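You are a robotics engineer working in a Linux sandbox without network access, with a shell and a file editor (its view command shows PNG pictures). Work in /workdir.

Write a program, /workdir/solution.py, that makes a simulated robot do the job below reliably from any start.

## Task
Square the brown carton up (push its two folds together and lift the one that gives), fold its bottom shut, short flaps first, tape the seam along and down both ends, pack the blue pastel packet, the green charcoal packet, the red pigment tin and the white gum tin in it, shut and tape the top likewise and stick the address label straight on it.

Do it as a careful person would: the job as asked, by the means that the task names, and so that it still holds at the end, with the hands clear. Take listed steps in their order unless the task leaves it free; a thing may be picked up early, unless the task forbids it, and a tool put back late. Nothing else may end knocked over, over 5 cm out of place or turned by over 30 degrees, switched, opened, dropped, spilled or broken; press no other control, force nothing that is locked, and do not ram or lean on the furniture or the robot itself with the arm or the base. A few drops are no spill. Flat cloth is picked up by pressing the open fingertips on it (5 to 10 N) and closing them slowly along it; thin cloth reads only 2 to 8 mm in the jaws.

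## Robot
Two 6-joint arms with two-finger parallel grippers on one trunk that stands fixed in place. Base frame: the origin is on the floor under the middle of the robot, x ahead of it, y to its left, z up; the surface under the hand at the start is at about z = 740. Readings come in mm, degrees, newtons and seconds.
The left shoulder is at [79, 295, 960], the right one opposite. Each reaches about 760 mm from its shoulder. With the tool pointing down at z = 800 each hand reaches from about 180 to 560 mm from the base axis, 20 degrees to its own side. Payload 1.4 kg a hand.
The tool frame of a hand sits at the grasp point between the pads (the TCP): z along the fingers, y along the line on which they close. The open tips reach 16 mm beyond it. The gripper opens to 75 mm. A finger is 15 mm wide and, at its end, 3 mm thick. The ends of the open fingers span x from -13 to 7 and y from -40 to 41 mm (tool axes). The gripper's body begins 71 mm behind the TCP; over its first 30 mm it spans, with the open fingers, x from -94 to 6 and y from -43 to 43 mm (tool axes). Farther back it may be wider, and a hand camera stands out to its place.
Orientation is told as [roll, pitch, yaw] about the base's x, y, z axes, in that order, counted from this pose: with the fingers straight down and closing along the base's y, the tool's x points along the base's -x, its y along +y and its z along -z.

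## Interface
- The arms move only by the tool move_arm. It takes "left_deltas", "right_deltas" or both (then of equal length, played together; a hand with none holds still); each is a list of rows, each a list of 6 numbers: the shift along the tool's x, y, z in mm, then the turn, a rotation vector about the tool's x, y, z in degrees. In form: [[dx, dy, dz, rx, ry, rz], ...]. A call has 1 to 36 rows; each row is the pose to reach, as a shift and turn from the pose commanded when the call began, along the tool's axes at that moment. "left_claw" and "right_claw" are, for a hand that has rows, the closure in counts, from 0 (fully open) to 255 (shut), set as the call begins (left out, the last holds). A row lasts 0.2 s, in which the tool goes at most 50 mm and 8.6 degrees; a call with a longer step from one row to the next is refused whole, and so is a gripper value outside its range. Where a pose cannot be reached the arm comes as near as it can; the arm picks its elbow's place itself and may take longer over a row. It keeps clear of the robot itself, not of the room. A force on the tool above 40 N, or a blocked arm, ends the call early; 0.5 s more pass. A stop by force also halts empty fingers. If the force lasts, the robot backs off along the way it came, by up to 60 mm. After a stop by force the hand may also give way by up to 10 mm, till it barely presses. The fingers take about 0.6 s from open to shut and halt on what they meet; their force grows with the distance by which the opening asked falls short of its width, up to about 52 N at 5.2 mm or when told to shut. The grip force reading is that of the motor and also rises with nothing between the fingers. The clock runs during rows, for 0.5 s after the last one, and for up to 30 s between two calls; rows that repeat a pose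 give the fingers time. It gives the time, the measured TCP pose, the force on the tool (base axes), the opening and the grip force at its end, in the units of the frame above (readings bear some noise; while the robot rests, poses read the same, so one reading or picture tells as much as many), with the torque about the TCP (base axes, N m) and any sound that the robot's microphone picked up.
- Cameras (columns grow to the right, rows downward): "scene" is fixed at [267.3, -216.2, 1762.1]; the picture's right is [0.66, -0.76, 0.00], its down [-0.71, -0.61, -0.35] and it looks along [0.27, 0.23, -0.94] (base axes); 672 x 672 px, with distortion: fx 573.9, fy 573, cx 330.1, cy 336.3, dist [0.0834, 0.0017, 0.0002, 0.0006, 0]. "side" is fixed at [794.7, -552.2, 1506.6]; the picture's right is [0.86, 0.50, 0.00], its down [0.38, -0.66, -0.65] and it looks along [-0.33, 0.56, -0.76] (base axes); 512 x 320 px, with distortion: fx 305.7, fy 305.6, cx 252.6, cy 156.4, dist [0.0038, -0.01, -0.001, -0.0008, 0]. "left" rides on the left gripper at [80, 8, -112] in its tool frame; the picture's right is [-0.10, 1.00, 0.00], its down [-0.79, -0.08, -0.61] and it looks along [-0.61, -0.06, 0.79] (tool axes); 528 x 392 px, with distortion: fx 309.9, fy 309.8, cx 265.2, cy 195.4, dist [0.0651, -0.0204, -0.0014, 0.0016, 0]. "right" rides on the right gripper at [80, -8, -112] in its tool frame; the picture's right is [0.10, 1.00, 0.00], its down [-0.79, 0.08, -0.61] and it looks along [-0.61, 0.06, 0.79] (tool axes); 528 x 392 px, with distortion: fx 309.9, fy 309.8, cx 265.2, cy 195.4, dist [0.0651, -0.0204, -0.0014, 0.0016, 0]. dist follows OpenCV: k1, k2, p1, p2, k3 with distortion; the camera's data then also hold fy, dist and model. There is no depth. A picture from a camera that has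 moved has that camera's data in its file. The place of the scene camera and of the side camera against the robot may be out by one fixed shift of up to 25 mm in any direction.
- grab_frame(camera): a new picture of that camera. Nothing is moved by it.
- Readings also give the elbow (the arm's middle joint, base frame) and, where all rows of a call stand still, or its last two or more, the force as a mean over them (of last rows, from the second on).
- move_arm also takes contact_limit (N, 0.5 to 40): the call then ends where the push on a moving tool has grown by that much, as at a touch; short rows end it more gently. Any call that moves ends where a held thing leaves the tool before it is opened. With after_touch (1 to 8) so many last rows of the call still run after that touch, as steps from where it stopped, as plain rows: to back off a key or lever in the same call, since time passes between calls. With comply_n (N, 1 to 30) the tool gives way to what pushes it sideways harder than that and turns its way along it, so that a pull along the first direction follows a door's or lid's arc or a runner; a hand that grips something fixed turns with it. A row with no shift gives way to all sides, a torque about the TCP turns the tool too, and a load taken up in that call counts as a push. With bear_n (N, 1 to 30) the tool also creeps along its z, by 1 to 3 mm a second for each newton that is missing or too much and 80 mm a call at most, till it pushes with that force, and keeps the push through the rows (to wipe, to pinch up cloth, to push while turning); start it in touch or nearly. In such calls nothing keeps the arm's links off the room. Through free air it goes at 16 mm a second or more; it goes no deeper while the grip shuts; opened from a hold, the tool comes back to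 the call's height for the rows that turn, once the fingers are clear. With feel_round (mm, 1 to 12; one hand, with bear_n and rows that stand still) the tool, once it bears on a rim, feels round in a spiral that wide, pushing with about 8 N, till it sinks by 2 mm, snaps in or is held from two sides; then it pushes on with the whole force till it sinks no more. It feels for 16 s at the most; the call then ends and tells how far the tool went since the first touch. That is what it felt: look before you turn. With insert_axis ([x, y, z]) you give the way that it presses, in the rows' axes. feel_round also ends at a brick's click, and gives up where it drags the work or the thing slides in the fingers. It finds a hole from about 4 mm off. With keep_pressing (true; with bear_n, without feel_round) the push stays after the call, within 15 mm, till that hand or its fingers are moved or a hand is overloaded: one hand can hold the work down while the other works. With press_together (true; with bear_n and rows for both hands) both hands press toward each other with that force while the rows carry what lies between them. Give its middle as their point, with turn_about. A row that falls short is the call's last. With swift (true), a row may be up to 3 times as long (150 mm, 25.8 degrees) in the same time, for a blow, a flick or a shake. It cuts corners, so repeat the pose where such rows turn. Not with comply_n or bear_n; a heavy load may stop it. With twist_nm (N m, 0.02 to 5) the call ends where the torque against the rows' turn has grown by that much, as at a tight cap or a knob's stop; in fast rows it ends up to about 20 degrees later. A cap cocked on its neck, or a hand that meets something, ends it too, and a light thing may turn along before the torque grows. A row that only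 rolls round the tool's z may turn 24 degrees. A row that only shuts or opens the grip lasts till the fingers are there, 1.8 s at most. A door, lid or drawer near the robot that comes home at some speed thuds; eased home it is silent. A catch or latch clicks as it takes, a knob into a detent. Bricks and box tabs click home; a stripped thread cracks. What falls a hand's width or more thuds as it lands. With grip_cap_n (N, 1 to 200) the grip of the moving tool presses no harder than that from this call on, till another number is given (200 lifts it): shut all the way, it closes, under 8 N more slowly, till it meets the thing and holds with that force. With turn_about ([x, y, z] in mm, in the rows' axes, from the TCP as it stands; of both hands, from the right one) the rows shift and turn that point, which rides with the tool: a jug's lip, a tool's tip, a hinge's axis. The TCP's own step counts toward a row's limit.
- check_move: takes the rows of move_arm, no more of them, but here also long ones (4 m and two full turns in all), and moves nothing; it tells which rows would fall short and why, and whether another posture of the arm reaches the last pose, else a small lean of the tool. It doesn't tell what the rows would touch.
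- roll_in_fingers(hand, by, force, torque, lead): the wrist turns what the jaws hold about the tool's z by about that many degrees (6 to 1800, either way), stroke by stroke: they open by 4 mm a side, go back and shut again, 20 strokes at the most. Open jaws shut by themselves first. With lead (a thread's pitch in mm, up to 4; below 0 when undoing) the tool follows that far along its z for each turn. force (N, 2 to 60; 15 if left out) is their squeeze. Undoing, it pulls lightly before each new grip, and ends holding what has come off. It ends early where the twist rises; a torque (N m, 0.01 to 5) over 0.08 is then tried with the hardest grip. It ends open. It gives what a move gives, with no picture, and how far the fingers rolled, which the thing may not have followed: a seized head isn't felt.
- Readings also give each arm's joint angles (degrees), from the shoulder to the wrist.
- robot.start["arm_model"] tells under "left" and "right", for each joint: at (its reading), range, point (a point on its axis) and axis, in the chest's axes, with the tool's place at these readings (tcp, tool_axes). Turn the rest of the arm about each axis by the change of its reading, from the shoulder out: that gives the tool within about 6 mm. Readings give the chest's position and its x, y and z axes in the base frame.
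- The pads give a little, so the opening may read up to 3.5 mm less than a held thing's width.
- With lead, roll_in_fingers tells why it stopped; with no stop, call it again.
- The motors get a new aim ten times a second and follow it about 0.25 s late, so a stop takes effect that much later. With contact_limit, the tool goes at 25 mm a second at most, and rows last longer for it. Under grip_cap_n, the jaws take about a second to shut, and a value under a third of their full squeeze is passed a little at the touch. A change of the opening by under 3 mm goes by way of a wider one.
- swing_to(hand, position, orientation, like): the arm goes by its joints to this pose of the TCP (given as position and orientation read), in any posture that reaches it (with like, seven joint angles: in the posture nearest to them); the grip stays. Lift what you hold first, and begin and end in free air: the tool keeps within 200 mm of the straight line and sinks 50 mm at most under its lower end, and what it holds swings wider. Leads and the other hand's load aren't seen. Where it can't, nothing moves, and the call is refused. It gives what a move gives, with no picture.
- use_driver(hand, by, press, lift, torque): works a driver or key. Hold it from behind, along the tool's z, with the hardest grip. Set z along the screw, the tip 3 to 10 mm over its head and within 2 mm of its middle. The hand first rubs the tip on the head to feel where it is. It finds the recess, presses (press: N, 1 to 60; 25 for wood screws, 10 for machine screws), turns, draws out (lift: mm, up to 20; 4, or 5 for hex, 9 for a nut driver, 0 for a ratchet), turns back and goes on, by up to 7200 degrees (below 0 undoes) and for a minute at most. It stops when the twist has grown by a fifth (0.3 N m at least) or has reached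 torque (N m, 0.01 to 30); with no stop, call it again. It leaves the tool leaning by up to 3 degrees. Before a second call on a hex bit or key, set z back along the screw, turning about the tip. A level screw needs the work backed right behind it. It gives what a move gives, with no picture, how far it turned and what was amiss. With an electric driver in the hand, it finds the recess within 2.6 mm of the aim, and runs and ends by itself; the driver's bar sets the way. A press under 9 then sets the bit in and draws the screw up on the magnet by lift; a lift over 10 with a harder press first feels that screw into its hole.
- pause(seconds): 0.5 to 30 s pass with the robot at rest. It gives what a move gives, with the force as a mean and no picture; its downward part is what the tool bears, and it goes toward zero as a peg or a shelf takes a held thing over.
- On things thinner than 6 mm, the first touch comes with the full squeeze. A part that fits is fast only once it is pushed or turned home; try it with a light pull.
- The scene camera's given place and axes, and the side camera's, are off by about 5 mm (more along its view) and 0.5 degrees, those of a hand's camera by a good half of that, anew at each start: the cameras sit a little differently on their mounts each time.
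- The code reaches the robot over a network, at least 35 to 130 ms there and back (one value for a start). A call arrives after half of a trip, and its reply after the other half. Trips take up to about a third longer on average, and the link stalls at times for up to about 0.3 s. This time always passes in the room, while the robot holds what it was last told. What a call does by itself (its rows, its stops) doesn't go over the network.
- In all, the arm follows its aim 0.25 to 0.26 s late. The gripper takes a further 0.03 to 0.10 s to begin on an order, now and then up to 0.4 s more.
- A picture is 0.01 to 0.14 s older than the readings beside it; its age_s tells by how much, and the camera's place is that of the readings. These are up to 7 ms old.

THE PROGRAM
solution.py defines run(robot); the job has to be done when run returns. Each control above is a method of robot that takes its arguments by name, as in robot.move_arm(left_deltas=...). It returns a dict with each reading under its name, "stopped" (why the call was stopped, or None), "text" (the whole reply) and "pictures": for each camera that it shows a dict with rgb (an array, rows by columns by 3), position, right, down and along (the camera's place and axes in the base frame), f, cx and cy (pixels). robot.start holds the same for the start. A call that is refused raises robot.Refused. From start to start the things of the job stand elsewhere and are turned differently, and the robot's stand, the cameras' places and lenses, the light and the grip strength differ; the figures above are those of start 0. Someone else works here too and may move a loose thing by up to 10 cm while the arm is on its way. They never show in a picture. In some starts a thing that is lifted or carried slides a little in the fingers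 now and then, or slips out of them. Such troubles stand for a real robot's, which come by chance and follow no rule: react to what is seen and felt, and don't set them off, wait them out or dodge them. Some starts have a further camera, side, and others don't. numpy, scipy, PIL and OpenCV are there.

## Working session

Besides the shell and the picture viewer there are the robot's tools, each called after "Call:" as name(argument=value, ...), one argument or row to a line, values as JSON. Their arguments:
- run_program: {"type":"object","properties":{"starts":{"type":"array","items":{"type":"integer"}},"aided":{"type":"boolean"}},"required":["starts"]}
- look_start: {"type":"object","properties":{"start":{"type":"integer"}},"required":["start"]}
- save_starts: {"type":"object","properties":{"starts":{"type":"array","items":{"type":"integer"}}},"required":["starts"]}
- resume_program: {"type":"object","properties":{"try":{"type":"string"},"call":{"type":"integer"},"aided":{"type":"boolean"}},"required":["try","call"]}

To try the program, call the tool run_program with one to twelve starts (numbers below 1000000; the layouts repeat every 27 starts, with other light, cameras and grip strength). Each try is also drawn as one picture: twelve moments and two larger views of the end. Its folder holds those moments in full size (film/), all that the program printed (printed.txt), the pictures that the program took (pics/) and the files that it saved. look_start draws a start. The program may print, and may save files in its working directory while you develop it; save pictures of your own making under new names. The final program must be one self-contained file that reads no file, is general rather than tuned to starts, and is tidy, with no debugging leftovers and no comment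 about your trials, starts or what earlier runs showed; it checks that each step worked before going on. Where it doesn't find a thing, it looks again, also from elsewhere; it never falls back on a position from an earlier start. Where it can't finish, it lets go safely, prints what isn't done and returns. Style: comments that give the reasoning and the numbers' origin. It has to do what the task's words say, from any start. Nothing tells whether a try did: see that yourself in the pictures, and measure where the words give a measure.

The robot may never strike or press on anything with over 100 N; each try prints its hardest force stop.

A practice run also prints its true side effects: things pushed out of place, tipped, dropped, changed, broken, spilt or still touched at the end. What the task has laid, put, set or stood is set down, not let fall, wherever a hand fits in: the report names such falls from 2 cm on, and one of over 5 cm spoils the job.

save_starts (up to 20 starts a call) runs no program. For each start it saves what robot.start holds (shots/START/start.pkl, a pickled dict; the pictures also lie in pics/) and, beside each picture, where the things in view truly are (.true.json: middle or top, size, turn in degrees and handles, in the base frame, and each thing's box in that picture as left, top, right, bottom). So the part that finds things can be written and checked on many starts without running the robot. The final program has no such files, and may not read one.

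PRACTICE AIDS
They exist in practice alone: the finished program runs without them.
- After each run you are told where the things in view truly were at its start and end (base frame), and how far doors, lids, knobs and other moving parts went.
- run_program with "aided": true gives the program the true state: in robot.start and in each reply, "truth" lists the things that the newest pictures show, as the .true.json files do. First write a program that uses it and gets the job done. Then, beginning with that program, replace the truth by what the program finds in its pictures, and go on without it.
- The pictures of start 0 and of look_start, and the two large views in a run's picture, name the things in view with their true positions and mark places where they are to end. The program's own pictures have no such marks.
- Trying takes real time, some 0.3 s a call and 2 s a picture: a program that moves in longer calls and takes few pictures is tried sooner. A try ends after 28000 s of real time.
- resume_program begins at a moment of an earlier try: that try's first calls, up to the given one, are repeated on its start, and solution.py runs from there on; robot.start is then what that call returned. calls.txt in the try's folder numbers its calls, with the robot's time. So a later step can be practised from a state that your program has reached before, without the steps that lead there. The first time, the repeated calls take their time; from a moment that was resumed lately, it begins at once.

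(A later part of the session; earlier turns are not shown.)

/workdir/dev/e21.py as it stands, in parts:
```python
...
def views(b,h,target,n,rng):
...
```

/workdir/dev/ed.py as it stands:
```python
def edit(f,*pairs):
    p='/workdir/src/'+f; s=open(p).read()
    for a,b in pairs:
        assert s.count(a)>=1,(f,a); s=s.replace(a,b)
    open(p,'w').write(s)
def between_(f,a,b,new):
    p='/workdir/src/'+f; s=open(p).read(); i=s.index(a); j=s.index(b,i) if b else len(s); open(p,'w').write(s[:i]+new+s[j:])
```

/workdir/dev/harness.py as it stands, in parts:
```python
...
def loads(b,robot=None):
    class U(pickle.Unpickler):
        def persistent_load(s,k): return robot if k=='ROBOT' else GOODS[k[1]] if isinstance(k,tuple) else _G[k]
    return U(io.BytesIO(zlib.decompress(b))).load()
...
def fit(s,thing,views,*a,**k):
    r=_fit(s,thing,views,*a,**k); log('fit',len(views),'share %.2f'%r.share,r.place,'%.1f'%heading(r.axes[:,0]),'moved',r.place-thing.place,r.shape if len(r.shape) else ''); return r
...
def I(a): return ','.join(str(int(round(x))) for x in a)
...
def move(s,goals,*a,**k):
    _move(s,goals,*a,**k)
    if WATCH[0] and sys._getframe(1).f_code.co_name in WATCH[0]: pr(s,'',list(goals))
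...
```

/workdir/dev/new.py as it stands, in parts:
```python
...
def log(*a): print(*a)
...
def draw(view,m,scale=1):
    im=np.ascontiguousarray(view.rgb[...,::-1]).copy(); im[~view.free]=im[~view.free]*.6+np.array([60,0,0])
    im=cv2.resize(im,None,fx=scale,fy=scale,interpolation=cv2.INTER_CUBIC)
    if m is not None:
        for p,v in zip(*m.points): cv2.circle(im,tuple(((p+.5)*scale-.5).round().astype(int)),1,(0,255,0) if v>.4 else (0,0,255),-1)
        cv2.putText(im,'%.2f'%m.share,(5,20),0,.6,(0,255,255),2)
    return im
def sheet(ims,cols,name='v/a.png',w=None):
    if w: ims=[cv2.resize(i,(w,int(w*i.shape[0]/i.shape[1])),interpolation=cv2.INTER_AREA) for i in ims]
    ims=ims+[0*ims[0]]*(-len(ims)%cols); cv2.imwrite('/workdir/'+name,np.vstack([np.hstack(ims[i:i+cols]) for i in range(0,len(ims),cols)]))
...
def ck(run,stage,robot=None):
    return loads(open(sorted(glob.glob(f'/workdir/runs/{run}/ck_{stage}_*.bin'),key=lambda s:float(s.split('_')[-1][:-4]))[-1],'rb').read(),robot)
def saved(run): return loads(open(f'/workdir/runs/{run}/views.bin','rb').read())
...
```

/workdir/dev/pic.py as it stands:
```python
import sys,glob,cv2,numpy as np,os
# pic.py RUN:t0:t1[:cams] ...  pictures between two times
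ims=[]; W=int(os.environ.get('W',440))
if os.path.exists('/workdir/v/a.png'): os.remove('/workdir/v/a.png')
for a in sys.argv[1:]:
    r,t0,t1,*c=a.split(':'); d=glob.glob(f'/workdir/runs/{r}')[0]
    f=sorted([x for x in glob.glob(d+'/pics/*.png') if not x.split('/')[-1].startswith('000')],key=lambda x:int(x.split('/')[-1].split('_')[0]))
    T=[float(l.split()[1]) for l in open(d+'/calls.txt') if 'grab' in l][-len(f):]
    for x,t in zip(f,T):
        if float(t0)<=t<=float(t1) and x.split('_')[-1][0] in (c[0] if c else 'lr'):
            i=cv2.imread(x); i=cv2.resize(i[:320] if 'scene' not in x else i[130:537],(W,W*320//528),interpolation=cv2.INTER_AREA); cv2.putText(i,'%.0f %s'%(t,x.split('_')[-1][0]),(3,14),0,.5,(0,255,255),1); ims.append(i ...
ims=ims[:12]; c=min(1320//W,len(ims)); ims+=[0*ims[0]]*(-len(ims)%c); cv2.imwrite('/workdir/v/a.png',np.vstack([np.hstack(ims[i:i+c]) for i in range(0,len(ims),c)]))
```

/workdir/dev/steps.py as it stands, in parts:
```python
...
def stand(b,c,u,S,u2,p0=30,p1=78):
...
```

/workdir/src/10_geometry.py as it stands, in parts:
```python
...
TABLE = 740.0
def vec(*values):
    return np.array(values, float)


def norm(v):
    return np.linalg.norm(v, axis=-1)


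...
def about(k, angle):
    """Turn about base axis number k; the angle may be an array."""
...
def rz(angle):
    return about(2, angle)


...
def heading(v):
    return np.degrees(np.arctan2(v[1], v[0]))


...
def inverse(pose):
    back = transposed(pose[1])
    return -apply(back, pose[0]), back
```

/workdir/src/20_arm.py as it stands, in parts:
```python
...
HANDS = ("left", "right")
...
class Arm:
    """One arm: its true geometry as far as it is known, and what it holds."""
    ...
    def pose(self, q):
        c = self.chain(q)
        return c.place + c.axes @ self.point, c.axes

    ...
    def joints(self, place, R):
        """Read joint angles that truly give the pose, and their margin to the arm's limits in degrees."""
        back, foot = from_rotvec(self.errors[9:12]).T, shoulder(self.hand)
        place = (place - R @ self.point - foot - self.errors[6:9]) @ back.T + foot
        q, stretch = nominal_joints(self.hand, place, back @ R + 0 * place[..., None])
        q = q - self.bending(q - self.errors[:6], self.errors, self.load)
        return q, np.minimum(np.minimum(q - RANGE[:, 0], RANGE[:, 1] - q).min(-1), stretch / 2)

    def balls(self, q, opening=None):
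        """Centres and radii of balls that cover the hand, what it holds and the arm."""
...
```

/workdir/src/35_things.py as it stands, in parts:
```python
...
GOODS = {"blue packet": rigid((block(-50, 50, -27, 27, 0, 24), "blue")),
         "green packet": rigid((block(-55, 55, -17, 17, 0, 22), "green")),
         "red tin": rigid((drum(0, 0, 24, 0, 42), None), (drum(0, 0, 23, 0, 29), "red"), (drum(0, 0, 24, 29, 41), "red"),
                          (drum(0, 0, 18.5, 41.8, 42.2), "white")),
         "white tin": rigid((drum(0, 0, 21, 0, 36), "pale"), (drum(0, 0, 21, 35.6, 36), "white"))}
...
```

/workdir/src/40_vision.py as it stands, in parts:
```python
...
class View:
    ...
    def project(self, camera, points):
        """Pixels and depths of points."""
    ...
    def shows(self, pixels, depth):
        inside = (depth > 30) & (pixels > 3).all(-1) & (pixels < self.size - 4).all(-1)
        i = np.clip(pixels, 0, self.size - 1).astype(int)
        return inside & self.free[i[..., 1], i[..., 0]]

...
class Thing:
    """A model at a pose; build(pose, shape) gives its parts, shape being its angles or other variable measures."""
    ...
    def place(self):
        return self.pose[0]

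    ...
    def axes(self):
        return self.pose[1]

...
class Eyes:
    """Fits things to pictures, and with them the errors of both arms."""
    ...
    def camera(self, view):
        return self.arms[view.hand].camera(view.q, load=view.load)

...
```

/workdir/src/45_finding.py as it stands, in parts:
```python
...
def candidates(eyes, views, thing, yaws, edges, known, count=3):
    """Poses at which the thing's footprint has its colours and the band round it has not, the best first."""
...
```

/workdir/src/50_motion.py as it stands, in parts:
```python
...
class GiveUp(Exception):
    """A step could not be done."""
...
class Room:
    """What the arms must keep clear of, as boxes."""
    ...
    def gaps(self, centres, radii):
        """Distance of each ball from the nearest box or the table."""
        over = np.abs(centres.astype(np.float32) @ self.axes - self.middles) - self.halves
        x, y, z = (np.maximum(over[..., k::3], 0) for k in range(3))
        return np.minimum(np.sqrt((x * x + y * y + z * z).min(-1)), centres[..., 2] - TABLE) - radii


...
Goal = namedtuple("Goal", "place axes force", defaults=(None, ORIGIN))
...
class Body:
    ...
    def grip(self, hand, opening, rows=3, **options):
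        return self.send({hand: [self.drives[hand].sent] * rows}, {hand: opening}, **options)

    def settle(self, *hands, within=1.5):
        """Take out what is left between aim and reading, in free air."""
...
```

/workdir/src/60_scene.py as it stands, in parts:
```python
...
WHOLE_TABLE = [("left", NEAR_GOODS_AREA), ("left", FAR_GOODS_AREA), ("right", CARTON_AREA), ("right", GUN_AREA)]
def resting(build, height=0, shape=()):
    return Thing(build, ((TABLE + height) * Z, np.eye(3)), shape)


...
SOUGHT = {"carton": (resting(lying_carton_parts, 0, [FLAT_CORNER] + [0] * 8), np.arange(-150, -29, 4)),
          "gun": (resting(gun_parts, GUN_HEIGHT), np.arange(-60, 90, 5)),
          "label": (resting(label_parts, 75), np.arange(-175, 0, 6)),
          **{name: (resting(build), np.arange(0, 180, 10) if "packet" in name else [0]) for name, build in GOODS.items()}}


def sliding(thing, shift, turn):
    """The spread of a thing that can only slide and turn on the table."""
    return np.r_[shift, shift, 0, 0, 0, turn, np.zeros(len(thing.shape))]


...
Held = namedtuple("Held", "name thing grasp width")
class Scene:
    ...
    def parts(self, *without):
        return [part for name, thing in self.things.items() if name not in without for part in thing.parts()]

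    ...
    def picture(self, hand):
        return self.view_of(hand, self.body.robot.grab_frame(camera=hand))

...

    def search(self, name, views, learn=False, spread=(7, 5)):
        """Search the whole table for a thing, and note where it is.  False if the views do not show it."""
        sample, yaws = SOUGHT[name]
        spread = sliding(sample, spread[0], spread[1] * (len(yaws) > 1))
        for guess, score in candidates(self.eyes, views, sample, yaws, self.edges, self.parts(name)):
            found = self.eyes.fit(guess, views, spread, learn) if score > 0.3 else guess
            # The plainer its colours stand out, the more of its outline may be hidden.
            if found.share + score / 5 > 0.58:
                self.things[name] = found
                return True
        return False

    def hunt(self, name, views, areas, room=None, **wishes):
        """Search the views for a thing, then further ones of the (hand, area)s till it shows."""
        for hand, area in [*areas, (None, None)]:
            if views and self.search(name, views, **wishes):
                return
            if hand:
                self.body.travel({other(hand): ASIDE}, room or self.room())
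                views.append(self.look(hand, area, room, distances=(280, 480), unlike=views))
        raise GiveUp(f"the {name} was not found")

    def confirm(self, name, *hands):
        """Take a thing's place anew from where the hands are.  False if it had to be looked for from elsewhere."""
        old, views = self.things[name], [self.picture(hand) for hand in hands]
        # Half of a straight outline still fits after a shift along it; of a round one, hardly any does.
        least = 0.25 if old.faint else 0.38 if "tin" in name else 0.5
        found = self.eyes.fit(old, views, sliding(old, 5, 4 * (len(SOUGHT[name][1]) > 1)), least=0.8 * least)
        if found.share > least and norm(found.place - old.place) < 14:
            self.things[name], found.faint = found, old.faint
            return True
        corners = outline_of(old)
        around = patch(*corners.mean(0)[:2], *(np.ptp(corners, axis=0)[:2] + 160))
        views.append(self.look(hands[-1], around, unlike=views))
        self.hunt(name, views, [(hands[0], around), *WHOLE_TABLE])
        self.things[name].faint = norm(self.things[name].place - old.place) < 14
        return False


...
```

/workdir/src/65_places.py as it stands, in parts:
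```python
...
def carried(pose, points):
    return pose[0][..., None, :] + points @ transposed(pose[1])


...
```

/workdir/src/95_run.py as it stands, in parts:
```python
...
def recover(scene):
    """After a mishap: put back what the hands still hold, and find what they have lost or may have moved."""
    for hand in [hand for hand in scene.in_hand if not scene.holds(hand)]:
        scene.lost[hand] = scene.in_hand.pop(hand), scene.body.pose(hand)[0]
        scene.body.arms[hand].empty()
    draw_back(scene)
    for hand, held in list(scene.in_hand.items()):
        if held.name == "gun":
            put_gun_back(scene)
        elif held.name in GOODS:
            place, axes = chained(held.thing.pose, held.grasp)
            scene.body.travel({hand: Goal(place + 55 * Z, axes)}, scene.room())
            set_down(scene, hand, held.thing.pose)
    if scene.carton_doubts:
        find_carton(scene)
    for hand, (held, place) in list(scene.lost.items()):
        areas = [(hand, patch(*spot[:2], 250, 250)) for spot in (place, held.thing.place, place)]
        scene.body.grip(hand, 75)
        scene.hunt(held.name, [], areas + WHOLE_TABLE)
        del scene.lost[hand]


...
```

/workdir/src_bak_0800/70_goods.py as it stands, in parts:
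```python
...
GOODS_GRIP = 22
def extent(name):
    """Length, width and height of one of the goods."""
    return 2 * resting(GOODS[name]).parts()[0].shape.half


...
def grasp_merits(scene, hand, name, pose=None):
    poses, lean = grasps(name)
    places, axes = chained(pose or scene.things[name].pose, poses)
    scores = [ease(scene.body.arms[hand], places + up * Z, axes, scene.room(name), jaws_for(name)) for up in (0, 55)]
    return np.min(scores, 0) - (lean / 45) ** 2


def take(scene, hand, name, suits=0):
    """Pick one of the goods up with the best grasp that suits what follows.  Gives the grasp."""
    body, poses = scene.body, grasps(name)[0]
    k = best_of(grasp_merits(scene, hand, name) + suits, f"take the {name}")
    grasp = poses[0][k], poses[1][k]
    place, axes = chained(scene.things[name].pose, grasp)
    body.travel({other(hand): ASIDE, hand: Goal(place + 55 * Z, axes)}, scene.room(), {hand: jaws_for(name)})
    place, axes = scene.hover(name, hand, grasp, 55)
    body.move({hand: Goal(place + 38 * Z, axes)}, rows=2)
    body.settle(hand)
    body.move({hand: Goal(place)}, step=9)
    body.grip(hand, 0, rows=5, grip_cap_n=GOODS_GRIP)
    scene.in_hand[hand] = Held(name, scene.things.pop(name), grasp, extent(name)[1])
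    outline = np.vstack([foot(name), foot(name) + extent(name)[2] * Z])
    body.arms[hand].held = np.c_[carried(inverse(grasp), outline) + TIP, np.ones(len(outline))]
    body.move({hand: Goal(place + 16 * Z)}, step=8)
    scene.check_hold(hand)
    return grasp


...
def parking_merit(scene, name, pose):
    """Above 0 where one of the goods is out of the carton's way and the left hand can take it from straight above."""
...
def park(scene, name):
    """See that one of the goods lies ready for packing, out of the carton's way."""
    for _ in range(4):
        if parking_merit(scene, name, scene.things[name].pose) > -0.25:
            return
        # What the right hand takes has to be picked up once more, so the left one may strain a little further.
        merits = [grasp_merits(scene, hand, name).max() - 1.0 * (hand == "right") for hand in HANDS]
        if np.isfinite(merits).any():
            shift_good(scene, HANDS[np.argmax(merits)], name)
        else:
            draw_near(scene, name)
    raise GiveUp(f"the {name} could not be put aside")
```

```bash
cd /workdir && awk '$1>148&&$1<226' runs/078_start39/moves.txt | sed 's/R [0-9].*; L/L/' | cut -c1-100; cat > dev/t23.py <<'E'
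exec(open('/workdir/dev/new.py').read())
V,T=saved('078_start39')
for t,names,b in V:
    if 100<t<800:
        v,err,cov,things=loads(b)
        if v.hand=='left':
            arms={h:Arm(h) for h in HANDS}
            for h in HANDS: arms[h].errors=err[h]
            E=Eyes(arms); E.cov=cov
            px,d=v.project(E.camera(v),vec(420,370,760))
            if v.shows(px,d):
                c=list(candidates(E,[v],SOUGHT['red tin'][0],[0],(250,600),[]))[0]
                print(t,names[:3],c[0].place,round(float(c[1]),2))
E
python dev/t23.py
```

```text
148.4 set_down<shift_good L 492,348,791 e 3,-2,2 F 0,0,3 ft -1,0,-3 o 46 lag 20 q3 76;
151.1 travel<take L 499,144,813 e 0,-4,2 F -1,0,0 ft -8,1,-1 o 72 lag 8 q3 52;
152.2 take<shift_good L 497,148,793 e -4,-2,-1 F 0,0,-5 ft -1,0,1 o 72 lag 14 q3 53;
153.2 settle<take L 508,150,799 e 8,0,5 F 1,0,2 ft 0,0,-2 o 72 lag 21 q3 51;
154.2 settle<take L 504,148,796 e 3,-2,2 F 0,0,0 ft 7,-2,0 o 72 lag 10 q3 52;
155.2 settle<take L 501,152,793 e 0,2,-1 F 1,1,0 ft 7,-2,-1 o 72 lag 13 q3 53;
156.8 take<shift_good L 497,155,752 e -3,4,-4 F 0,1,-3 ft 1,0,1 o 72 lag 16 q3 57;
159.8 grip<take L 497,155,749 e -4,5,-7 F 0,1,-2 ft -2,0,2 o 47 lag 13 q3 57;
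161.2 take<shift_good L 501,154,770 e 0,4,-2 F 1,1,7 ft 0,-1,-3 o 47 lag 23 q3 55;
164.6 carry_low<shift_good L 416,393,786 e -4,3,-5 F 1,1,1 ft 4,2,-3 o 47 lag 10 q3 94;
165.6 let_down<set_down L 411,394,762 e -9,4,-6 F 0,0,-3 ft 0,0,1 o 47 lag 8 q3 96;
166.6 settle<let_down L 423,388,767 e 3,-2,-1 F 1,0,6 ft 1,1,-3 o 47 lag 20 q3 95;
167.6 settle<let_down L 420,392,768 e 0,2,0 F 0,1,6 ft 1,0,-4 o 47 lag 16 q3 95;
168.6 settle<let_down L 421,387,769 e 1,-3,1 F 0,0,6 ft 1,1,-3 o 47 lag 17 q3 95;
169.8 let_down<set_down L 413,385,749 e -7,-5,-6 F 0,-1,-3 ft 0,0,0 o 47 lag 8 q3 97;
171.2 grip<let_down L 414,386,749 e -6,-4,-6 F 0,-1,-3 ft 1,-1,2 o 60 lag 8 q3 97;
172.6 set_down<shift_good L 422,387,801 e 2,-3,1 F 0,0,6 ft 0,1,-2 o 60 lag 16 q3 93;
177.3 travel<take L 433,-4,802 e -3,-4,1 F 0,0,-2 ft -6,4,0 o 74 lag 7 q3 68;
178.4 take<shift_good L 431,-2,782 e -5,-1,-2 F 1,-1,-7 ft 0,0,1 o 74 lag 13 q3 69;
179.4 settle<take L 435,2,780 e -1,3,-4 F 1,0,2 ft 3,-3,-2 o 74 lag 20 q3 70;
180.4 settle<take L 438,-4,789 e 2,-3,5 F -1,1,5 ft -1,0,-2 o 74 lag 21 q3 70;
181.4 settle<take L 440,-1,788 e 4,1,4 F 0,1,-1 ft -4,3,1 o 74 lag 10 q3 70;
183.0 take<shift_good L 436,3,746 e 0,4,0 F 1,0,-5 ft 0,-1,2 o 74 lag 15 q3 73;
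185.8 grip<take L 437,2,745 e 1,3,-2 F 1,0,-5 ft 1,-1,4 o 54 lag 13 q3 73;
187.0 take<shift_good L 438,1,762 e 3,3,-1 F -1,1,7 ft 0,0,-4 o 54 lag 25 q3 72;
191.2 carry_low<shift_good L 337,349,761 e -3,1,-1 F 0,-1,3 ft 3,1,-3 o 54 lag 6 q3 133;
192.1 let_down<set_down L 338,349,758 e -3,1,0 F 1,-1,-7 ft 1,0,1 o 54 lag 6 q3 133;
193.1 settle<let_down L 342,352,758 e 1,4,0 F 0,-1,0 ft -3,0,0 o 54 lag 8 q3 132;
194.1 settle<let_down L 339,347,758 e -1,-2,-1 F 0,-1,2 ft 2,2,-3 o 54 lag 7 q3 133;
195.1 settle<let_down L 337,347,757 e -4,-1,-1 F 0,0,3 ft 2,2,-2 o 54 lag 6 q3 133;
196.3 let_down<set_down L 337,347,745 e -3,-1,-1 F 1,0,-8 ft 0,0,3 o 54 lag 6 q3 134;
197.7 grip<let_down L 338,347,745 e -2,-1,-1 F 1,0,-8 ft 0,-1,2 o 66 lag 6 q3 134;
199.1 set_down<shift_good L 346,348,792 e 6,0,2 F -1,0,6 ft -1,0,-2 o 66 lag 9 q3 130;
202.5 travel<take L 521,-25,804 e -2,-1,-1 F -1,1,1 ft -8,5,0 o 66 lag 9 q3 46;
203.7 take<shift_good L 525,-22,784 e -1,2,-4 F 2,-1,-7 ft 0,0,2 o 66 lag 15 q3 46;
204.7 settle<take L 526,-23,785 e 0,1,-3 F 0,0,1 ft 4,-3,-2 o 66 lag 23 q3 46;
205.7 settle<take L 525,-26,789 e -1,-2,1 F 0,-1,1 ft 4,-2,-2 o 66 lag 22 q3 47;
206.7 settle<take L 526,-26,792 e 0,-2,4 F 0,0,-2 ft -8,6,-1 o 66 lag 11 q3 46;
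208.3 take<shift_good L 525,-26,752 e -1,-3,2 F 2,-2,-7 ft 1,0,1 o 66 lag 18 q3 50;
211.1 grip<take L 525,-25,748 e -1,-1,-2 F 1,-1,-5 ft 0,0,4 o 41 lag 15 q3 50;
212.5 take<shift_good L 526,-26,770 e 0,-2,4 F -2,1,5 ft -1,-1,-2 o 41 lag 28 q3 48;
216.1 carry_low<shift_good L 489,237,766 e -3,5,0 F -1,0,2 ft 5,-1,-3 o 41 lag 11 q3 99;
216.9 let_down<set_down L 491,237,764 e -1,5,2 F 2,0,-6 ft 1,-1,2 o 41 lag 11 q3 99;
217.9 settle<let_down L 494,230,762 e 2,-2,0 F 0,-1,-1 ft -4,1,0 o 41 lag 10 q3 99;
218.9 settle<let_down L 493,234,762 e 1,2,0 F -1,0,1 ft -5,2,2 o 41 lag 4 q3 98;
219.9 settle<let_down L 489,230,761 e -4,-2,-1 F -1,-1,2 ft 5,-1,-2 o 41 lag 10 q3 99;
221.1 let_down<set_down L 488,229,747 e -5,-3,-2 F 2,-1,-7 ft 0,0,5 o 41 lag 14 q3 100;
223.5 grip<let_down L 488,231,748 e -5,-1,-1 F 2,-1,-7 ft 0,-1,0 o 55 lag 15 q3 100;
224.9 set_down<shift_good L 496,228,795 e 3,-4,1 F -2,-1,6 ft -2,0,-2 o 55 lag 18 q3 96;
715.3 ['confirm', 'hover', 'take'] [422. 352. 740.] 0.59
741.1 ['look', 'hunt', 'recover'] [422. 348. 740.] 0.75
742.9 ['confirm', 'hover', 'take'] [422. 344. 740.] 0.66
765.9 ['look', 'hunt', 'recover'] [426. 348. 740.] 0.78
768.1 ['confirm', 'hover', 'take'] [426. 348. 740.] 0.71
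791.0 ['look', 'hunt', 'recover'] [450. 356. 740.] 0.7
793.2 ['confirm', 'hover', 'take'] [446. 356. 740.] 0.7
```

```bash
cd /workdir && cat > dev/t23.py <<'E'
exec(open('/workdir/dev/new.py').read())
import itertools
t0=time.time(); n=0
for run in sorted(glob.glob('/workdir/runs/078_start*'))+sorted(glob.glob('/workdir/runs/074_start*')):
    run=run.split('/')[-1]
    try: V,T=saved(run); s=ck(run,'00')
    except Exception as e: print(run,e); continue
    o=[]
    for t,names,b in V:
        if names[:3]==['confirm','hover','take']:
            v,err,cov,things=loads(b)
            for h in HANDS: s.body.arms[h].errors=err[h]
            s.eyes.cov=cov; s.things=things
            cam=s.eyes.camera(v); tip=s.body.arms[v.hand].pose(v.q)[0]
            goods=[g for g in GOODS if g in things]; name=min(goods,key=lambda g:norm((things[g].place-tip)[:2]))
            for g in goods:
                if g!=name:
                    old=things[g]; n+=1
                    if s.search(g,[v]):
                        d=norm(s.things[g].place-old.place)
                        o.append('%d %s %s%.0f(%.2f,%.0f)'%(t,g[:3],'!!' if d>12 else '',d,s.things[g].share,norm(s.things[g].place-things[name].place)))
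                    elif norm(old.place-things[name].place)<100: o.append('%d %s missed(%.0f)'%(t,g[:3],norm(old.place-things[name].place)))
    print(run,' | '.join(o),flush=True)
print((time.time()-t0)/n)
E
python dev/t23.py
```

```text
078_start32 93 blu !!22(0.59,95) | 116 red 3(0.72,172) | 142 red 5(0.51,74) | 694 gre 5(0.72,104) | 694 red 4(0.59,77) | 694 whi missed(89) | 732 whi 7(0.87,78) | 768 whi missed(71)
078_start35 92 blu missed(91) | 120 whi 3(0.73,80) | 205 whi 8(0.72,90) | 726 gre 3(0.84,108) | 810 whi 9(0.73,77)
078_start36 110 whi 0(0.70,149) | 736 whi 6(0.79,86) | 776 whi 6(0.87,74)
078_start37 139 gre 6(0.84,124) | 636 red 11(0.65,122) | 708 whi 6(0.85,82) | 736 whi 8(0.80,87)
078_start38 85 red 4(0.76,90) | 131 red 1(0.58,122) | 641 red 3(0.68,109) | 641 whi 0(0.75,87) | 667 red 4(0.71,108) | 667 whi 1(0.76,89) | 708 whi 5(0.69,91)
078_start39 151 whi 4(0.66,172) | 177 whi 1(0.71,89) | 715 red !!42(0.72,80) | 742 gre 7(0.59,115) | 742 red !!46(0.70,54) | 768 gre !!18(0.58,110) | 768 red !!44(0.71,57) | 793 red !!38(0.71,79) | 833 red !!40(0.70,45)
078_start40 700 whi 5(0.61,124)
078_start51 83 red 7(0.64,219) | 84 red 8(0.67,220) | 751 red 4(0.65,89) | 796 whi missed(91)
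074_start27 88 blu 6(0.91,83) | 158 blu 2(0.71,76) | 158 gre 11(0.94,177) | 656 gre 2(0.86,116) | 656 red 4(0.70,96)
074_start30 93 red 3(0.75,198) | 120 whi 3(0.68,126) | 639 whi 2(0.71,108)
074_start32 92 blu !!20(0.59,94) | 116 red 2(0.73,172) | 142 red 3(0.51,72) | 669 gre 6(0.73,103) | 669 red 6(0.60,74) | 669 whi missed(89) | 711 red 7(0.62,129) | 711 whi 8(0.86,73) | 750 whi 7(0.82,78)
074_start33 85 blu missed(99) | 133 whi 3(0.72,71) | 615 gre 3(0.85,113) | 651 red 6(0.74,117) | 689 whi 2(0.64,139)
074_start34 87 blu 3(0.85,83) | 652 gre 10(0.73,117) | 652 red 5(0.68,151) | 702 red 6(0.64,84) | 744 red 4(0.67,86)
074_start35 90 blu missed(92) | 117 whi 3(0.73,79) | 202 blu 9(0.90,225) | 202 whi 8(0.69,88)
074_start44 85 red 11(0.75,234) | 112 red 6(0.66,111) | 191 red !!14(0.73,103) | 675 gre 4(0.88,103) | 757 whi missed(98)
074_start51 83 red 5(0.66,221) | 84 red 6(0.65,220)
0.05924984812736511
```

```bash
cd /workdir && cp -r src src_bak_0950 && cat > /tmp/e.py <<'E'
exec(open('/workdir/dev/ed.py').read())
edit('60_scene.py',
('''

def sliding(thing, shift, turn):''','''# A tin that has been dropped or knocked may lie on its side.
TOPPLED = {name: (Thing(build, ((TABLE + resting(build).parts()[0].shape.half[0]) * Z, about(1, 90))), np.arange(0, 360, 20))
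           for name, build in GOODS.items() if "tin" in name}


def upright(thing):
    return thing.axes[2, 2] > 0.7


def sliding(thing, shift, turn):'''),
('''    def search(self, name, views, learn=False, spread=(7, 5)):
        """Search the whole table for a thing, and note where it is.  False if the views do not show it."""
        sample, yaws = SOUGHT[name]
        spread = sliding(sample, spread[0], spread[1] * (len(yaws) > 1))
        for guess, score in candidates(self.eyes, views, sample, yaws, self.edges, self.parts(name)):
            found = self.eyes.fit(guess, views, spread, learn) if score > 0.3 else guess
            # The plainer its colours stand out, the more of its outline may be hidden.
            if found.share + score / 5 > 0.58:
                self.things[name] = found
                return True
        return False
''','''    def search(self, name, views, learn=False, spread=(7, 5), toppled=False):
        """The thing as a search of the whole table finds it, or None if the views do not show it."""
        finds = []
        for sample, yaws in [SOUGHT[name], TOPPLED.get(name)][:1 + (toppled and name in TOPPLED)]:
            freedom = sliding(sample, spread[0], spread[1] * (len(yaws) > 1))
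            for guess, score in candidates(self.eyes, views, sample, yaws, self.edges, self.parts(name)):
                found = self.eyes.fit(guess, views, freedom, learn) if score > 0.3 else guess
                # The plainer its colours stand out, the more of its outline may be hidden.
                if found.share + score / 5 > (0.58 if upright(found) else 0.66):
                    finds.append(found)
                    break
        return max(finds, key=lambda found: found.share, default=None)
'''),
('''            if views and self.search(name, views, **wishes):
                return
''','''            found = views and self.search(name, views, **wishes)
            if found:
                self.things[name] = found
                return
'''),
('''sliding(old, 5, 4 * (len(SOUGHT[name][1]) > 1)), least=0.8 * least)''','''sliding(old, 5, 0 if "tin" in name and upright(old) else 4), least=0.8 * least)'''),
('''[(hands[0], around), *WHOLE_TABLE])''','''[(hands[0], around), *WHOLE_TABLE], toppled=True)'''))
edit('95_run.py',('areas + WHOLE_TABLE)','areas + WHOLE_TABLE, toppled=True)'))
edit('70_goods.py',
('''    return np.min(scores, 0) - (lean / 45) ** 2
''','''    # The jaws are to close level, also on a tin that lies on its side.
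    return np.min(scores, 0) - (lean / 45) ** 2 - (axes[:, 2, 1] / 0.1) ** 2


def check_room(scene, hand, name, goal):
    """Another of the goods may have been moved or knocked to where a finger is to come down."""
    arm, view = scene.body.arms[hand], scene.picture(hand)
    neighbours = [near for near in GOODS if near in scene.things and near != name]
    for near in neighbours:
        found = scene.search(near, [view], toppled=True)
        # At the rim of one picture, a place is good to no more than 12 mm.
        if found and found.share > 0.62 and norm(found.place - scene.things[near].place) > 12:
            scene.things[near] = found
    room = Room([part for near in neighbours for part in scene.things[near].parts()])
    if room.gaps(*arm.balls(arm.joints(*goal)[0])).min() < -1:
        raise GiveUp(f"there is no room for the fingers beside the {name}")
'''),
('''    body.move({hand: Goal(place + 38 * Z, axes)}, rows=2)
    body.settle(hand)
    body.move({hand: Goal(place)}, step=9)
    body.grip(hand, 0, rows=5, grip_cap_n=GOODS_GRIP)
    scene.in_hand[hand] = Held(name, scene.things.pop(name), grasp, extent(name)[1])
''','''    check_room(scene, hand, name, (place, axes))
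    body.move({hand: Goal(place + 38 * Z, axes)}, rows=2)
    body.settle(hand)
    scene.in_hand[hand] = Held(name, scene.things.pop(name), grasp, extent(name)[1])
    for height in (16, 0):
        body.move({hand: Goal(place + height * Z)}, step=9)
        if body.pose(hand)[0][2] > place[2] + height + 12:
            raise GiveUp(f"the fingers met something on their way down to the {name}")
    body.grip(hand, 0, rows=5, grip_cap_n=GOODS_GRIP)
'''),
('''        if parking_merit(scene, name, scene.things[name].pose) > -0.25:
''','''        if upright(scene.things[name]) and parking_merit(scene, name, scene.things[name].pose) > -0.25:
'''))
E
python /tmp/e.py; grep -n "search(" src/*.py; cat > dev/t23.py <<'E'
exec(open('/workdir/dev/new.py').read())
for run in sys.argv[1:]:
    V,T=saved(run); s=ck(run,'00'); o=[]; ims=[]
    for t,names,b in V:
        v,err,cov,things=loads(b)
        if t<100 or t>1100 or v.hand!='left': continue
        for h in HANDS: s.body.arms[h].errors=err[h]
        s.eyes.cov=cov; s.things=things
        for g in TOPPLED:
            if g not in things: continue
            a=s.search(g,[v]); f=s.search(g,[v],toppled=True)
            if f and not upright(f): o.append('%d %s LYING %s %.0f %.2f (upright %.2f)'%(t,g,I(f.place),heading(f.axes[:,2]),f.share,a.share if a else 0))
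            elif f and norm(f.place-things[g].place)>15: o.append('%d %s up %s %.2f'%(t,g,I(f.place),f.share))
    print(run,' | '.join(o),flush=True)
E
python dev/t23.py 078_start39 078_start32 078_start35 078_start37 078_start38 074_start44 074_start27;  W=400 python dev/pic.py 078_start39:860:905:l
```

```text
src/60_scene.py:143:    def search(self, name, views, learn=False, spread=(7, 5), toppled=False):
src/60_scene.py:159:            found = views and self.search(name, views, **wishes)
src/70_goods.py:96:        found = scene.search(near, [view], toppled=True)
078_start39 126 white tin LYING 301,211,761 -176 0.64 (upright 0.00) | 715 red tin up 420,348,740 0.72 | 715 white tin LYING 289,284,761 152 0.67 (upright 0.00) | 741 red tin up 424,345,740 0.75 | 742 red tin up 424,343,740 0.70 | 765 red tin up 422,349,740 0.63 | 768 red tin up 425,346,740 0.71 | 768 white tin LYING 305,254,761 147 0.63 (upright 0.00) | 791 red tin up 447,355,740 0.81 | 793 red tin up 441,358,740 0.71 | 793 white tin LYING 306,257,761 148 0.59 (upright 0.00) | 833 red tin up 446,360,740 0.70 | 1055 white tin up 495,215,740 0.67
078_start32 300 white tin LYING 421,205,761 -177 0.65 (upright 0.00)
078_start35 
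078_start37 530 white tin LYING 311,126,761 -178 0.65 (upright 0.00)
078_start38 
074_start44 464 white tin up 298,-352,740 0.58 | 596 white tin LYING 272,-161,761 16 0.82 (upright 0.00)
074_start27 150 red tin up 275,494,740 0.66 | 576 white tin LYING 485,372,761 -77 0.59 (upright 0.00)
```

View /workdir/v/a.png

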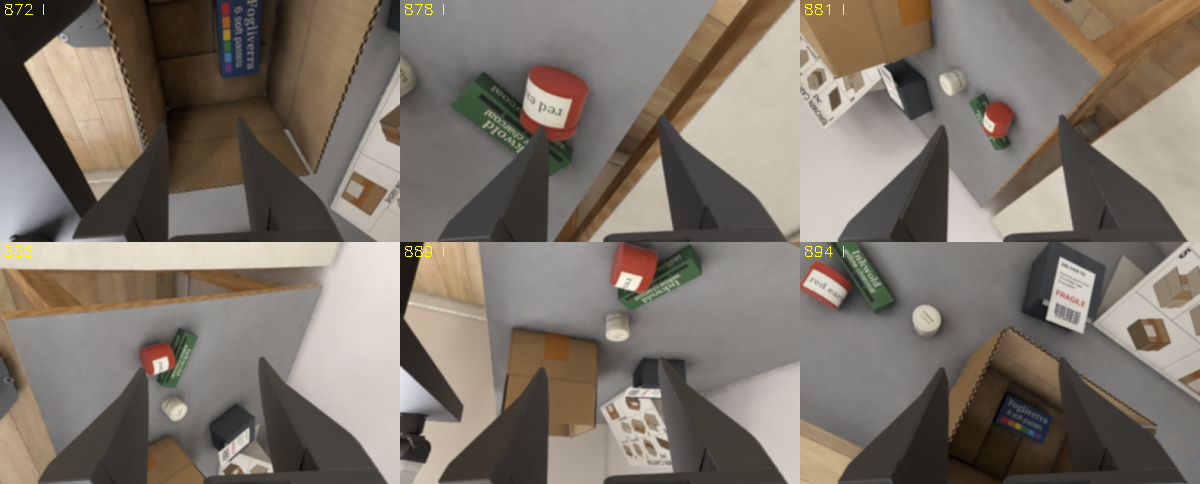

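```bash
cd /workdir && cat > /tmp/e.py <<'E'
exec(open('/workdir/dev/ed.py').read())
between_('60_scene.py','# A tin that has been dropped','def sliding(','''

def upright(thing):
    return thing.axes[2, 2] > 0.7


def toppled(tin):
    """The ways in which a tin might lie on its side, about where it is thought to stand."""
    radius, _, middle = tin.parts()[0].shape.half
    return [Thing(tin.build, (tin.place + radius * Z - middle * axes[:, 2], axes)) for axes in rz(np.arange(0, 360, 30)) @ about(1, 90)]


''')
between_('60_scene.py','    def search(','    def hunt(','''    def search(self, name, views, learn=False, spread=(7, 5), fallen=False):
        """The thing as a search of the whole table finds it, or None if the views do not show it."""
        sample, yaws = SOUGHT[name]
        spread = sliding(sample, spread[0], spread[1] * (len(yaws) > 1))
        for guess, score in candidates(self.eyes, views, sample, yaws, self.edges, self.parts(name)):
            found = self.eyes.fit(guess, views, spread, learn) if score > 0.3 else guess
            if fallen and "tin" in name and score > 0.3 and found.share < 0.66:
                # A single picture cannot tell a lying tin from a standing one whose outline is partly hidden.
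                lying = [self.eyes.fit(tin, views[-3:], sliding(tin, 7, 12)) for tin in toppled(guess) if len(views) > 1]
                found = max([found, *lying], key=lambda tin: tin.share - 0.1 * (not upright(tin)))
            # The plainer its colours stand out, the more of its outline may be hidden.
            if found.share + score / 5 > 0.58:
                return found
        return None

''')
s=open('/workdir/src/60_scene.py').read().replace('toppled=True','fallen=True').replace('GOODS.items()}}\n\n\n','GOODS.items()}}\n\n\n'); open('/workdir/src/60_scene.py','w').write(s)
edit('95_run.py',('toppled=True','fallen=True'))
edit('70_goods.py',('[view], toppled=True)','[view])'))
E
python /tmp/e.py; sed -n 22,50p src/60_scene.py; cat > dev/t23.py <<'E'
exec(open('/workdir/dev/new.py').read())
_f=Eyes.fit
def fit(s,t,*a,**k):
    r=_f(s,t,*a,**k); R.append(r); return r
Eyes.fit=fit
V,T=saved('078_start39'); s=ck('078_start39','07'); print(T['red pigment tin'])
W=[(t,loads(b)) for t,names,b in V if 876<t<1000]
W=[(t,w) for t,w in W if w[0].hand=='left']
for i in range(0,len(W)-2,2):
    vs=[w[0] for t,w in W[i:i+3]]; s.things=W[i][1][3]
    for g in('red tin','white tin'):
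        R=[]; t0=time.time(); f=s.search(g,vs,fallen=True)
        print(W[i][0],g,f and (I(f.place+21*f.axes[:,2]),upright(f),round(heading(f.axes[:,2])),round(f.share,2)),np.round([r.share for r in R[:13]],2),'%.1fs'%(time.time()-t0))
E
python dev/t23.py
```

```text
def resting(build, height=0, shape=()):
    return Thing(build, ((TABLE + height) * Z, np.eye(3)), shape)


# What is searched for: a sample of the thing, and the headings that it may have.
SOUGHT = {"carton": (resting(lying_carton_parts, 0, [FLAT_CORNER] + [0] * 8), np.arange(-150, -29, 4)),
          "gun": (resting(gun_parts, GUN_HEIGHT), np.arange(-60, 90, 5)),
          "label": (resting(label_parts, 75), np.arange(-175, 0, 6)),
          **{name: (resting(build), np.arange(0, 180, 10) if "packet" in name else [0]) for name, build in GOODS.items()}}


def upright(thing):
    return thing.axes[2, 2] > 0.7


def toppled(tin):
    """The ways in which a tin might lie on its side, about where it is thought to stand."""
    radius, _, middle = tin.parts()[0].shape.half
    return [Thing(tin.build, (tin.place + radius * Z - middle * axes[:, 2], axes)) for axes in rz(np.arange(0, 360, 30)) @ about(1, 90)]


def sliding(thing, shift, turn):
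    """The spread of a thing that can only slide and turn on the table."""
    return np.r_[shift, shift, 0, 0, 0, turn, np.zeros(len(thing.shape))]


# A thing in the fingers: its name, the thing as it lay before, the fingertips' pose on it and the width between them.
Held = namedtuple("Held", "name thing grasp width")
{'name': 'red pigment tin', 'centre': [436.0, 371.0, 763.0], 'size': [48.0, 48.0, 42.0], 'yaw': -82.0, 'tilt': 88, 'foot_top_z': [729.0, 798.0], 't': 1546.8}
877.7 red tin ('444,359,764', np.False_, 4, np.float64(0.74)) [0.   0.74 0.74 0.   0.   0.   0.44 0.44 0.44 0.   0.33 0.33 0.74] 4.6s
877.7 white tin ('487,224,761', np.True_, 0, np.float64(0.74)) [0.74] 0.1s
885.5 red tin ('445,359,764', np.False_, 3, np.float64(0.6)) [0.   0.6  0.58 0.   0.   0.   0.48 0.47 0.47 0.   0.28 0.   0.6 ] 5.2s
885.5 white tin ('484,226,761', np.True_, 0, np.float64(0.76)) [0.76] 0.2s
893.7 red tin ('444,361,764', np.False_, 4, np.float64(0.71)) [0.   0.71 0.71 0.   0.   0.   0.   0.42 0.42 0.   0.35 0.35 0.71] 4.6s
893.7 white tin ('483,228,761', np.True_, 0, np.float64(0.74)) [0.74] 0.1s
925.3 red tin ('445,356,764', np.False_, 4, np.float64(0.64)) [0.   0.64 0.64 0.   0.   0.   0.37 0.48 0.48 0.   0.34 0.31 0.62] 4.3s
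925.3 white tin ('484,227,761', np.True_, 0, np.float64(0.74)) [0.74] 0.1s
933.0 red tin ('445,357,764', np.False_, 4, np.float64(0.6)) [0.   0.6  0.6  0.   0.   0.   0.   0.42 0.42 0.   0.32 0.31 0.39] 5.3s
933.0 white tin ('483,228,761', np.True_, 0, np.float64(0.74)) [0.74] 0.1s
962.6 red tin ('447,356,764', np.False_, 4, np.float64(0.73)) [0.28 0.73 0.73 0.   0.31 0.3  0.48 0.48 0.48 0.   0.45 0.44 0.73] 4.6s
962.6 white tin ('487,220,761', np.True_, 0, np.float64(0.74)) [0.74] 0.1s
970.5 red tin ('443,356,764', np.False_, 3, np.float64(0.69)) [0.35 0.69 0.69 0.   0.37 0.   0.48 0.49 0.48 0.   0.37 0.36 0.68] 3.3s
970.5 white tin ('485,226,761', np.True_, 0, np.float64(0.75)) [0.75] 0.2s
```

```bash
cd /workdir && cat build.py; grep -n "gripper_force\|holds(" src/*.py; grep -a "^ *[0-9]*.*87[0-9]\.[0-9]" runs/078_start39/calls.txt | cut -c1-100 | head; cat src/75_opening.py | sed -n 1,95p
```

```text
"""build.py [dev/exp.py [TRY:STAGE ...]]  -> solution.py (with the dev harness if an experiment is named)"""
import sys,glob,base64,zlib,os
src=''.join(open(f).read() for f in sorted(glob.glob('/workdir/src/*.py')))
if len(sys.argv)>1:
    res={}
    for a in sys.argv[2:]:
        run,stage=a.split(':'); 
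        for d in glob.glob(f'/workdir/runs/{run}*'):
            f=glob.glob(f'{d}/ck_{stage}_*.bin')
            if not f: print(d,'no checkpoint'); continue
            f=sorted(f,key=lambda s:float(s.split('_')[-1][:-4]))[-1]
            t=float(f.split('_')[-1][:-4]); calls=[l.split() for l in open(d+'/calls.txt') if l.split() and l.split()[0].isdigit()]
            c=[c for c in calls if abs(float(c[1])-t)<.11]
            print('resume',os.path.basename(d),'call',c[-1][0] if c else None,'t',t)
            res[t]=base64.b64encode(open(f,'rb').read()).decode()
    src+='\nRESUME=%r\n'%res+open('/workdir/dev/harness.py').read()+open(sys.argv[1]).read()
open('/workdir/solution.py','w').write(src)
src/60_scene.py:123:    def holds(self, hand):
src/60_scene.py:128:        if not self.holds(hand):
src/87_taping.py:28:def seam_holds(pose):
src/87_taping.py:40:    holding = np.max([ease(arms["left"], *hold, Room(others), 75) for hold in seam_holds(poses)], 0)
src/87_taping.py:50:def side_holds(scene, grasp):
src/87_taping.py:119:    holds = seam_holds(carton.pose)
src/87_taping.py:142:    for hold in side_holds(scene, grasp):
src/95_run.py:19:    for hand in [hand for hand in scene.in_hand if not scene.holds(hand)]:
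461 872.0 s move_arm
462 872.1 s grab_frame
463 873.1 s swing_to
464 877.7 s move_arm
465 877.8 s grab_frame


# ---------------------------------------------------------------- making the carton up

# Where the fingertips press on the flat carton to slide it: on its two upper walls, well apart.
FLAT_TIPS = {"left": vec((-40, 20, 11)), "right": vec((190, 20, 13))}


def lay_out(scene):
    """Bring the flat carton to where both hands can get at its folds."""
    for _ in range(3):
        now, best = squaring_merit(scene, tuple(map(np.array, zip(scene.things["carton"].pose, scene.squaring_spot))))
        if now > best - 0.7:
            return
        drag(scene, "carton", FLAT_TIPS, scene.squaring_spot, 6)


def carton_guesses(scene):
    return dict.fromkeys([scene.things["carton"], *scene.carton_doubts])


def see_carton(scene, shift=10, corner=3, flaps=10, hands=HANDS, from_here=False):
    """Fit the carton to a picture from each of the hands, and to further ones if those leave a doubt."""
    old, views = scene.things["carton"], []
    spread = np.r_[shift, shift, 0, 0, 0, shift / 2.5, corner, np.zeros(4), np.full(4, flaps)]
    points = outline_of(old)[::3]
    for count, hand in enumerate(3 * hands):
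        stay = from_here and count < len(hands)
        views.append(scene.picture(hand) if stay else scene.look(hand, points, distances=(300, 480), unlike=views))
        if count + 1 >= len(hands):
            # A fit only reaches some 20 degrees from where it begins, so the other possible states are tried too.
            # Little shows of a flap that is folded in, so it takes more than a few points to overrule the expected state.
            fits = [scene.eyes.fit(guess, views, spread) for guess in carton_guesses(scene)]
            found = max(fits, key=lambda fit: fit.support + 8 * (fit is fits[0]))
            if found.share > 0.5:
                scene.things["carton"], scene.carton_doubts = found, []
                return found
    scene.carton_doubts = scene.carton_doubts or [old]
    raise GiveUp("the carton was not seen as expected")


def find_carton(scene):
    """Find the carton anew after a mishap, in whichever of its possible states fits best."""
    guesses, views = carton_guesses(scene), []
    points = np.vstack([outline_of(guess) for guess in guesses])
    low, high = points.min(0) - 50, points.max(0) + 30
    room = Room([*scene.parts("carton"), fixed(block(*np.c_[low, high].ravel()))])
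    for hand in 2 * HANDS:
        scene.step_aside(*HANDS)
        for _ in range(2):
            views.append(scene.look(hand, points[::len(points) // 24], room, distances=(350, 520), unlike=views))
        fits = []
        for guess in guesses:
            spread = np.r_[20, 20, 0, 0, 0, 8, 10, np.zeros(4), np.full(4, 15 * (guess.build is carton_parts))]
            nearby = next(candidates(scene.eyes, views, guess, np.arange(-32, 33, 8), scene.edges, scene.parts("carton")))[0]
            fits += [scene.eyes.fit(start, views, spread) for start in (guess, nearby)]
        found = max(fits, key=lambda fit: fit.support)
        if found.share > 0.5 and len(views) > 2:
            scene.things["carton"], scene.carton_doubts = found, []
            return
    raise GiveUp("the carton was not found")


# The push that turns the walls is great while they lie flat and falls as they rise: corner angles and newtons.
OPENING_PUSH = np.array([(0, 25), (10, 22), (20, 15), (30, 8), (45, 4), (60, 2), (75, 1), (108, 1), (114, 0)])
# Slid so far to the right, the carton stays clear of the feeder and within the right hand's reach as it leans over.
SLIDE = 110


def fold_goal(thing, hand, angle, slide=0, up=0, out=0, share=1):
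    """Where a hand works on its fold of the lying carton at a corner angle, and its push."""
    u, v, _ = thing.axes.T
    push = -SIDE[hand] * np.interp(angle, *OPENING_PUSH.T) * u
    if hand == "left":
        # It holds the left fold back till the wall above that begins to lean over it.
        along, height = np.interp(angle, [108, 120, 135], [-123, -193, -263]), np.interp(angle, [108, 120, 135], [3, 63, 133])
        lean, down = np.interp(angle, [85, 100], [35, 48]), np.interp(angle, [20, 35], [3, 1]) * (slide == 0)
        up += 12 * (slide > 0)
    else:
        # Leaning over the fold, the finger keeps it from riding up and off the tip.
        along, height = WIDTH * vec(*cs(angle)) + (115, np.interp(angle, [0, 10, 95, 135], [3, -10, -8, -14]))
        lean, down = np.interp(angle, [20, 85, 110, 135], [25, 10, 30, 35]), 2 * ramp(angle, 70, 100)
    # Once it is off the table, the right hand also points away from the robot, which eases its reach.
    forward = 20 * ramp(angle, 30, 75) * (hand == "right")
    return Goal(thing.place + (along + slide + SIDE[hand] * out) * u + (height + up) * Z,
                turn(v, -lean) @ axes_from(-Z, -v) @ about(1, -forward), share * (push - down * Z))


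def squared(thing):
    """The lying carton as it comes to rest after it has been pressed open."""
    return thing.changed(np.r_[0.85 * SLIDE * thing.axes[:, 0], 0, 0, 0, 88 - thing.shape[CORNER], np.zeros(8)])


def press_open(scene, widest):
    """Push the two folds together and lead the right one, which gives, up and over to the widest angle."""
```

```bash
cd /workdir && cat > dev/t23.py <<'E'
exec(open('/workdir/dev/new.py').read())
ims=[]
for run in sorted(glob.glob('/workdir/runs/078_start*'))+sorted(glob.glob('/workdir/runs/074_start*')):
    run=run.split('/')[-1]
    try: V,T=saved(run); s=ck(run,'00')
    except Exception as e: print(run,e); continue
    o=[]; L=open(f'/workdir/runs/{run}/log.txt').read().split('\n')
    for t,names,b in V:
        if names[0]=='pack':
            v,err,cov,things=loads(b)
            for h in HANDS: s.body.arms[h].errors=err[h]
            name=[g for g in GOODS if g not in things][-1]
            sh=[l.split()[4] for l in L if l.startswith('%.1f fit'%t)]
            sample,yaws=SOUGHT[name]; hh=7+(24 if 'tin' in name else 0)
            g,sc=next(candidates(s.eyes,[v],resting(GOODS[name],hh),yaws,s.edges,[]))
            o.append('%s %s sc %.2f at %s'%(name[:3],sh[0],sc,I(carried(inverse(things['carton'].pose),g.place)[0][:2])))
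            if name=='white tin': ims.append(draw(v,None))
    print(run,' | '.join(o),flush=True)
sheet(ims[:12],4,w=320)
E
python dev/t23.py
```

```text
078_start32 blu 0.97 sc 0.42 at 16,50 | gre 0.87 sc 0.41 at 28,-30 | red 0.76 sc 0.69 at 7,47 | whi 0.50 sc 0.40 at 155,306
078_start35 blu 0.97 sc 0.40 at 21,43 | gre 0.86 sc 0.54 at 15,-32 | red 0.80 sc 0.69 at 5,45 | whi 0.47 sc 0.34 at 327,345
078_start36 blu 0.78 sc 0.36 at 18,43 | gre 0.63 sc 0.46 at 22,-28 | red 0.91 sc 0.66 at -2,37 | whi 0.87 sc 0.40 at 10,-33
078_start37 blu 0.97 sc 0.38 at 29,41 | gre 0.96 sc 0.47 at 36,-32 | red 0.85 sc 0.58 at 2,41 | whi 0.50 sc 0.35 at 93,240
078_start38 blu 0.82 sc 0.39 at 31,44 | gre 0.81 sc 0.43 at 39,-31 | red 0.76 sc 0.56 at 7,38 | whi 0.48 sc 0.33 at 212,314
078_start39 blu 0.97 sc 0.37 at 18,38 | gre 0.00 sc 0.04 at 58,-19
078_start40 blu 0.93 sc 0.37 at 25,40 | gre 0.74 sc 0.37 at 29,-32 | red 0.79 sc 0.67 at 9,37 | whi 0.63 sc 0.40 at 20,-173
078_start51 blu 0.86 sc 0.38 at 15,44 | gre 0.91 sc 0.51 at 17,-26 | red 0.73 sc 0.62 at 6,51 | whi 0.53 sc 0.43 at 242,324
074_start27 blu 0.94 sc 0.41 at 29,43 | gre 0.63 sc 0.44 at 24,-33 | red 0.86 sc 0.60 at 2,43 | whi 0.47 sc 0.35 at 74,241
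074_start30 blu 0.97 sc 0.39 at 18,41 | gre 0.78 sc 0.39 at 47,-21 | red 0.78 sc 0.45 at 39,284 | whi 0.58 sc 0.31 at 148,285
074_start32 blu 0.97 sc 0.40 at 17,50 | gre 0.78 sc 0.37 at 26,-31 | red 0.77 sc 0.72 at 5,47 | whi 0.51 sc 0.40 at 157,306
074_start33 blu 0.89 sc 0.21 at 23,41 | gre 0.45 sc 0.07 at 51,-31 | red 0.57 sc 0.43 at 36,290 | whi 0.86 sc 0.43 at 3,-36
074_start34 blu 0.96 sc 0.27 at 48,32 | gre 0.57 sc 0.16 at 29,-33 | red 0.62 sc 0.45 at 32,238 | whi 0.61 sc 0.34 at 328,-95
074_start35 
074_start44 blu 0.91 sc 0.37 at 24,46 | gre 0.63 sc 0.29 at 25,-19 | red 0.82 sc 0.63 at -5,42 | whi 0.57 sc 0.31 at 239,311
074_start51 
```

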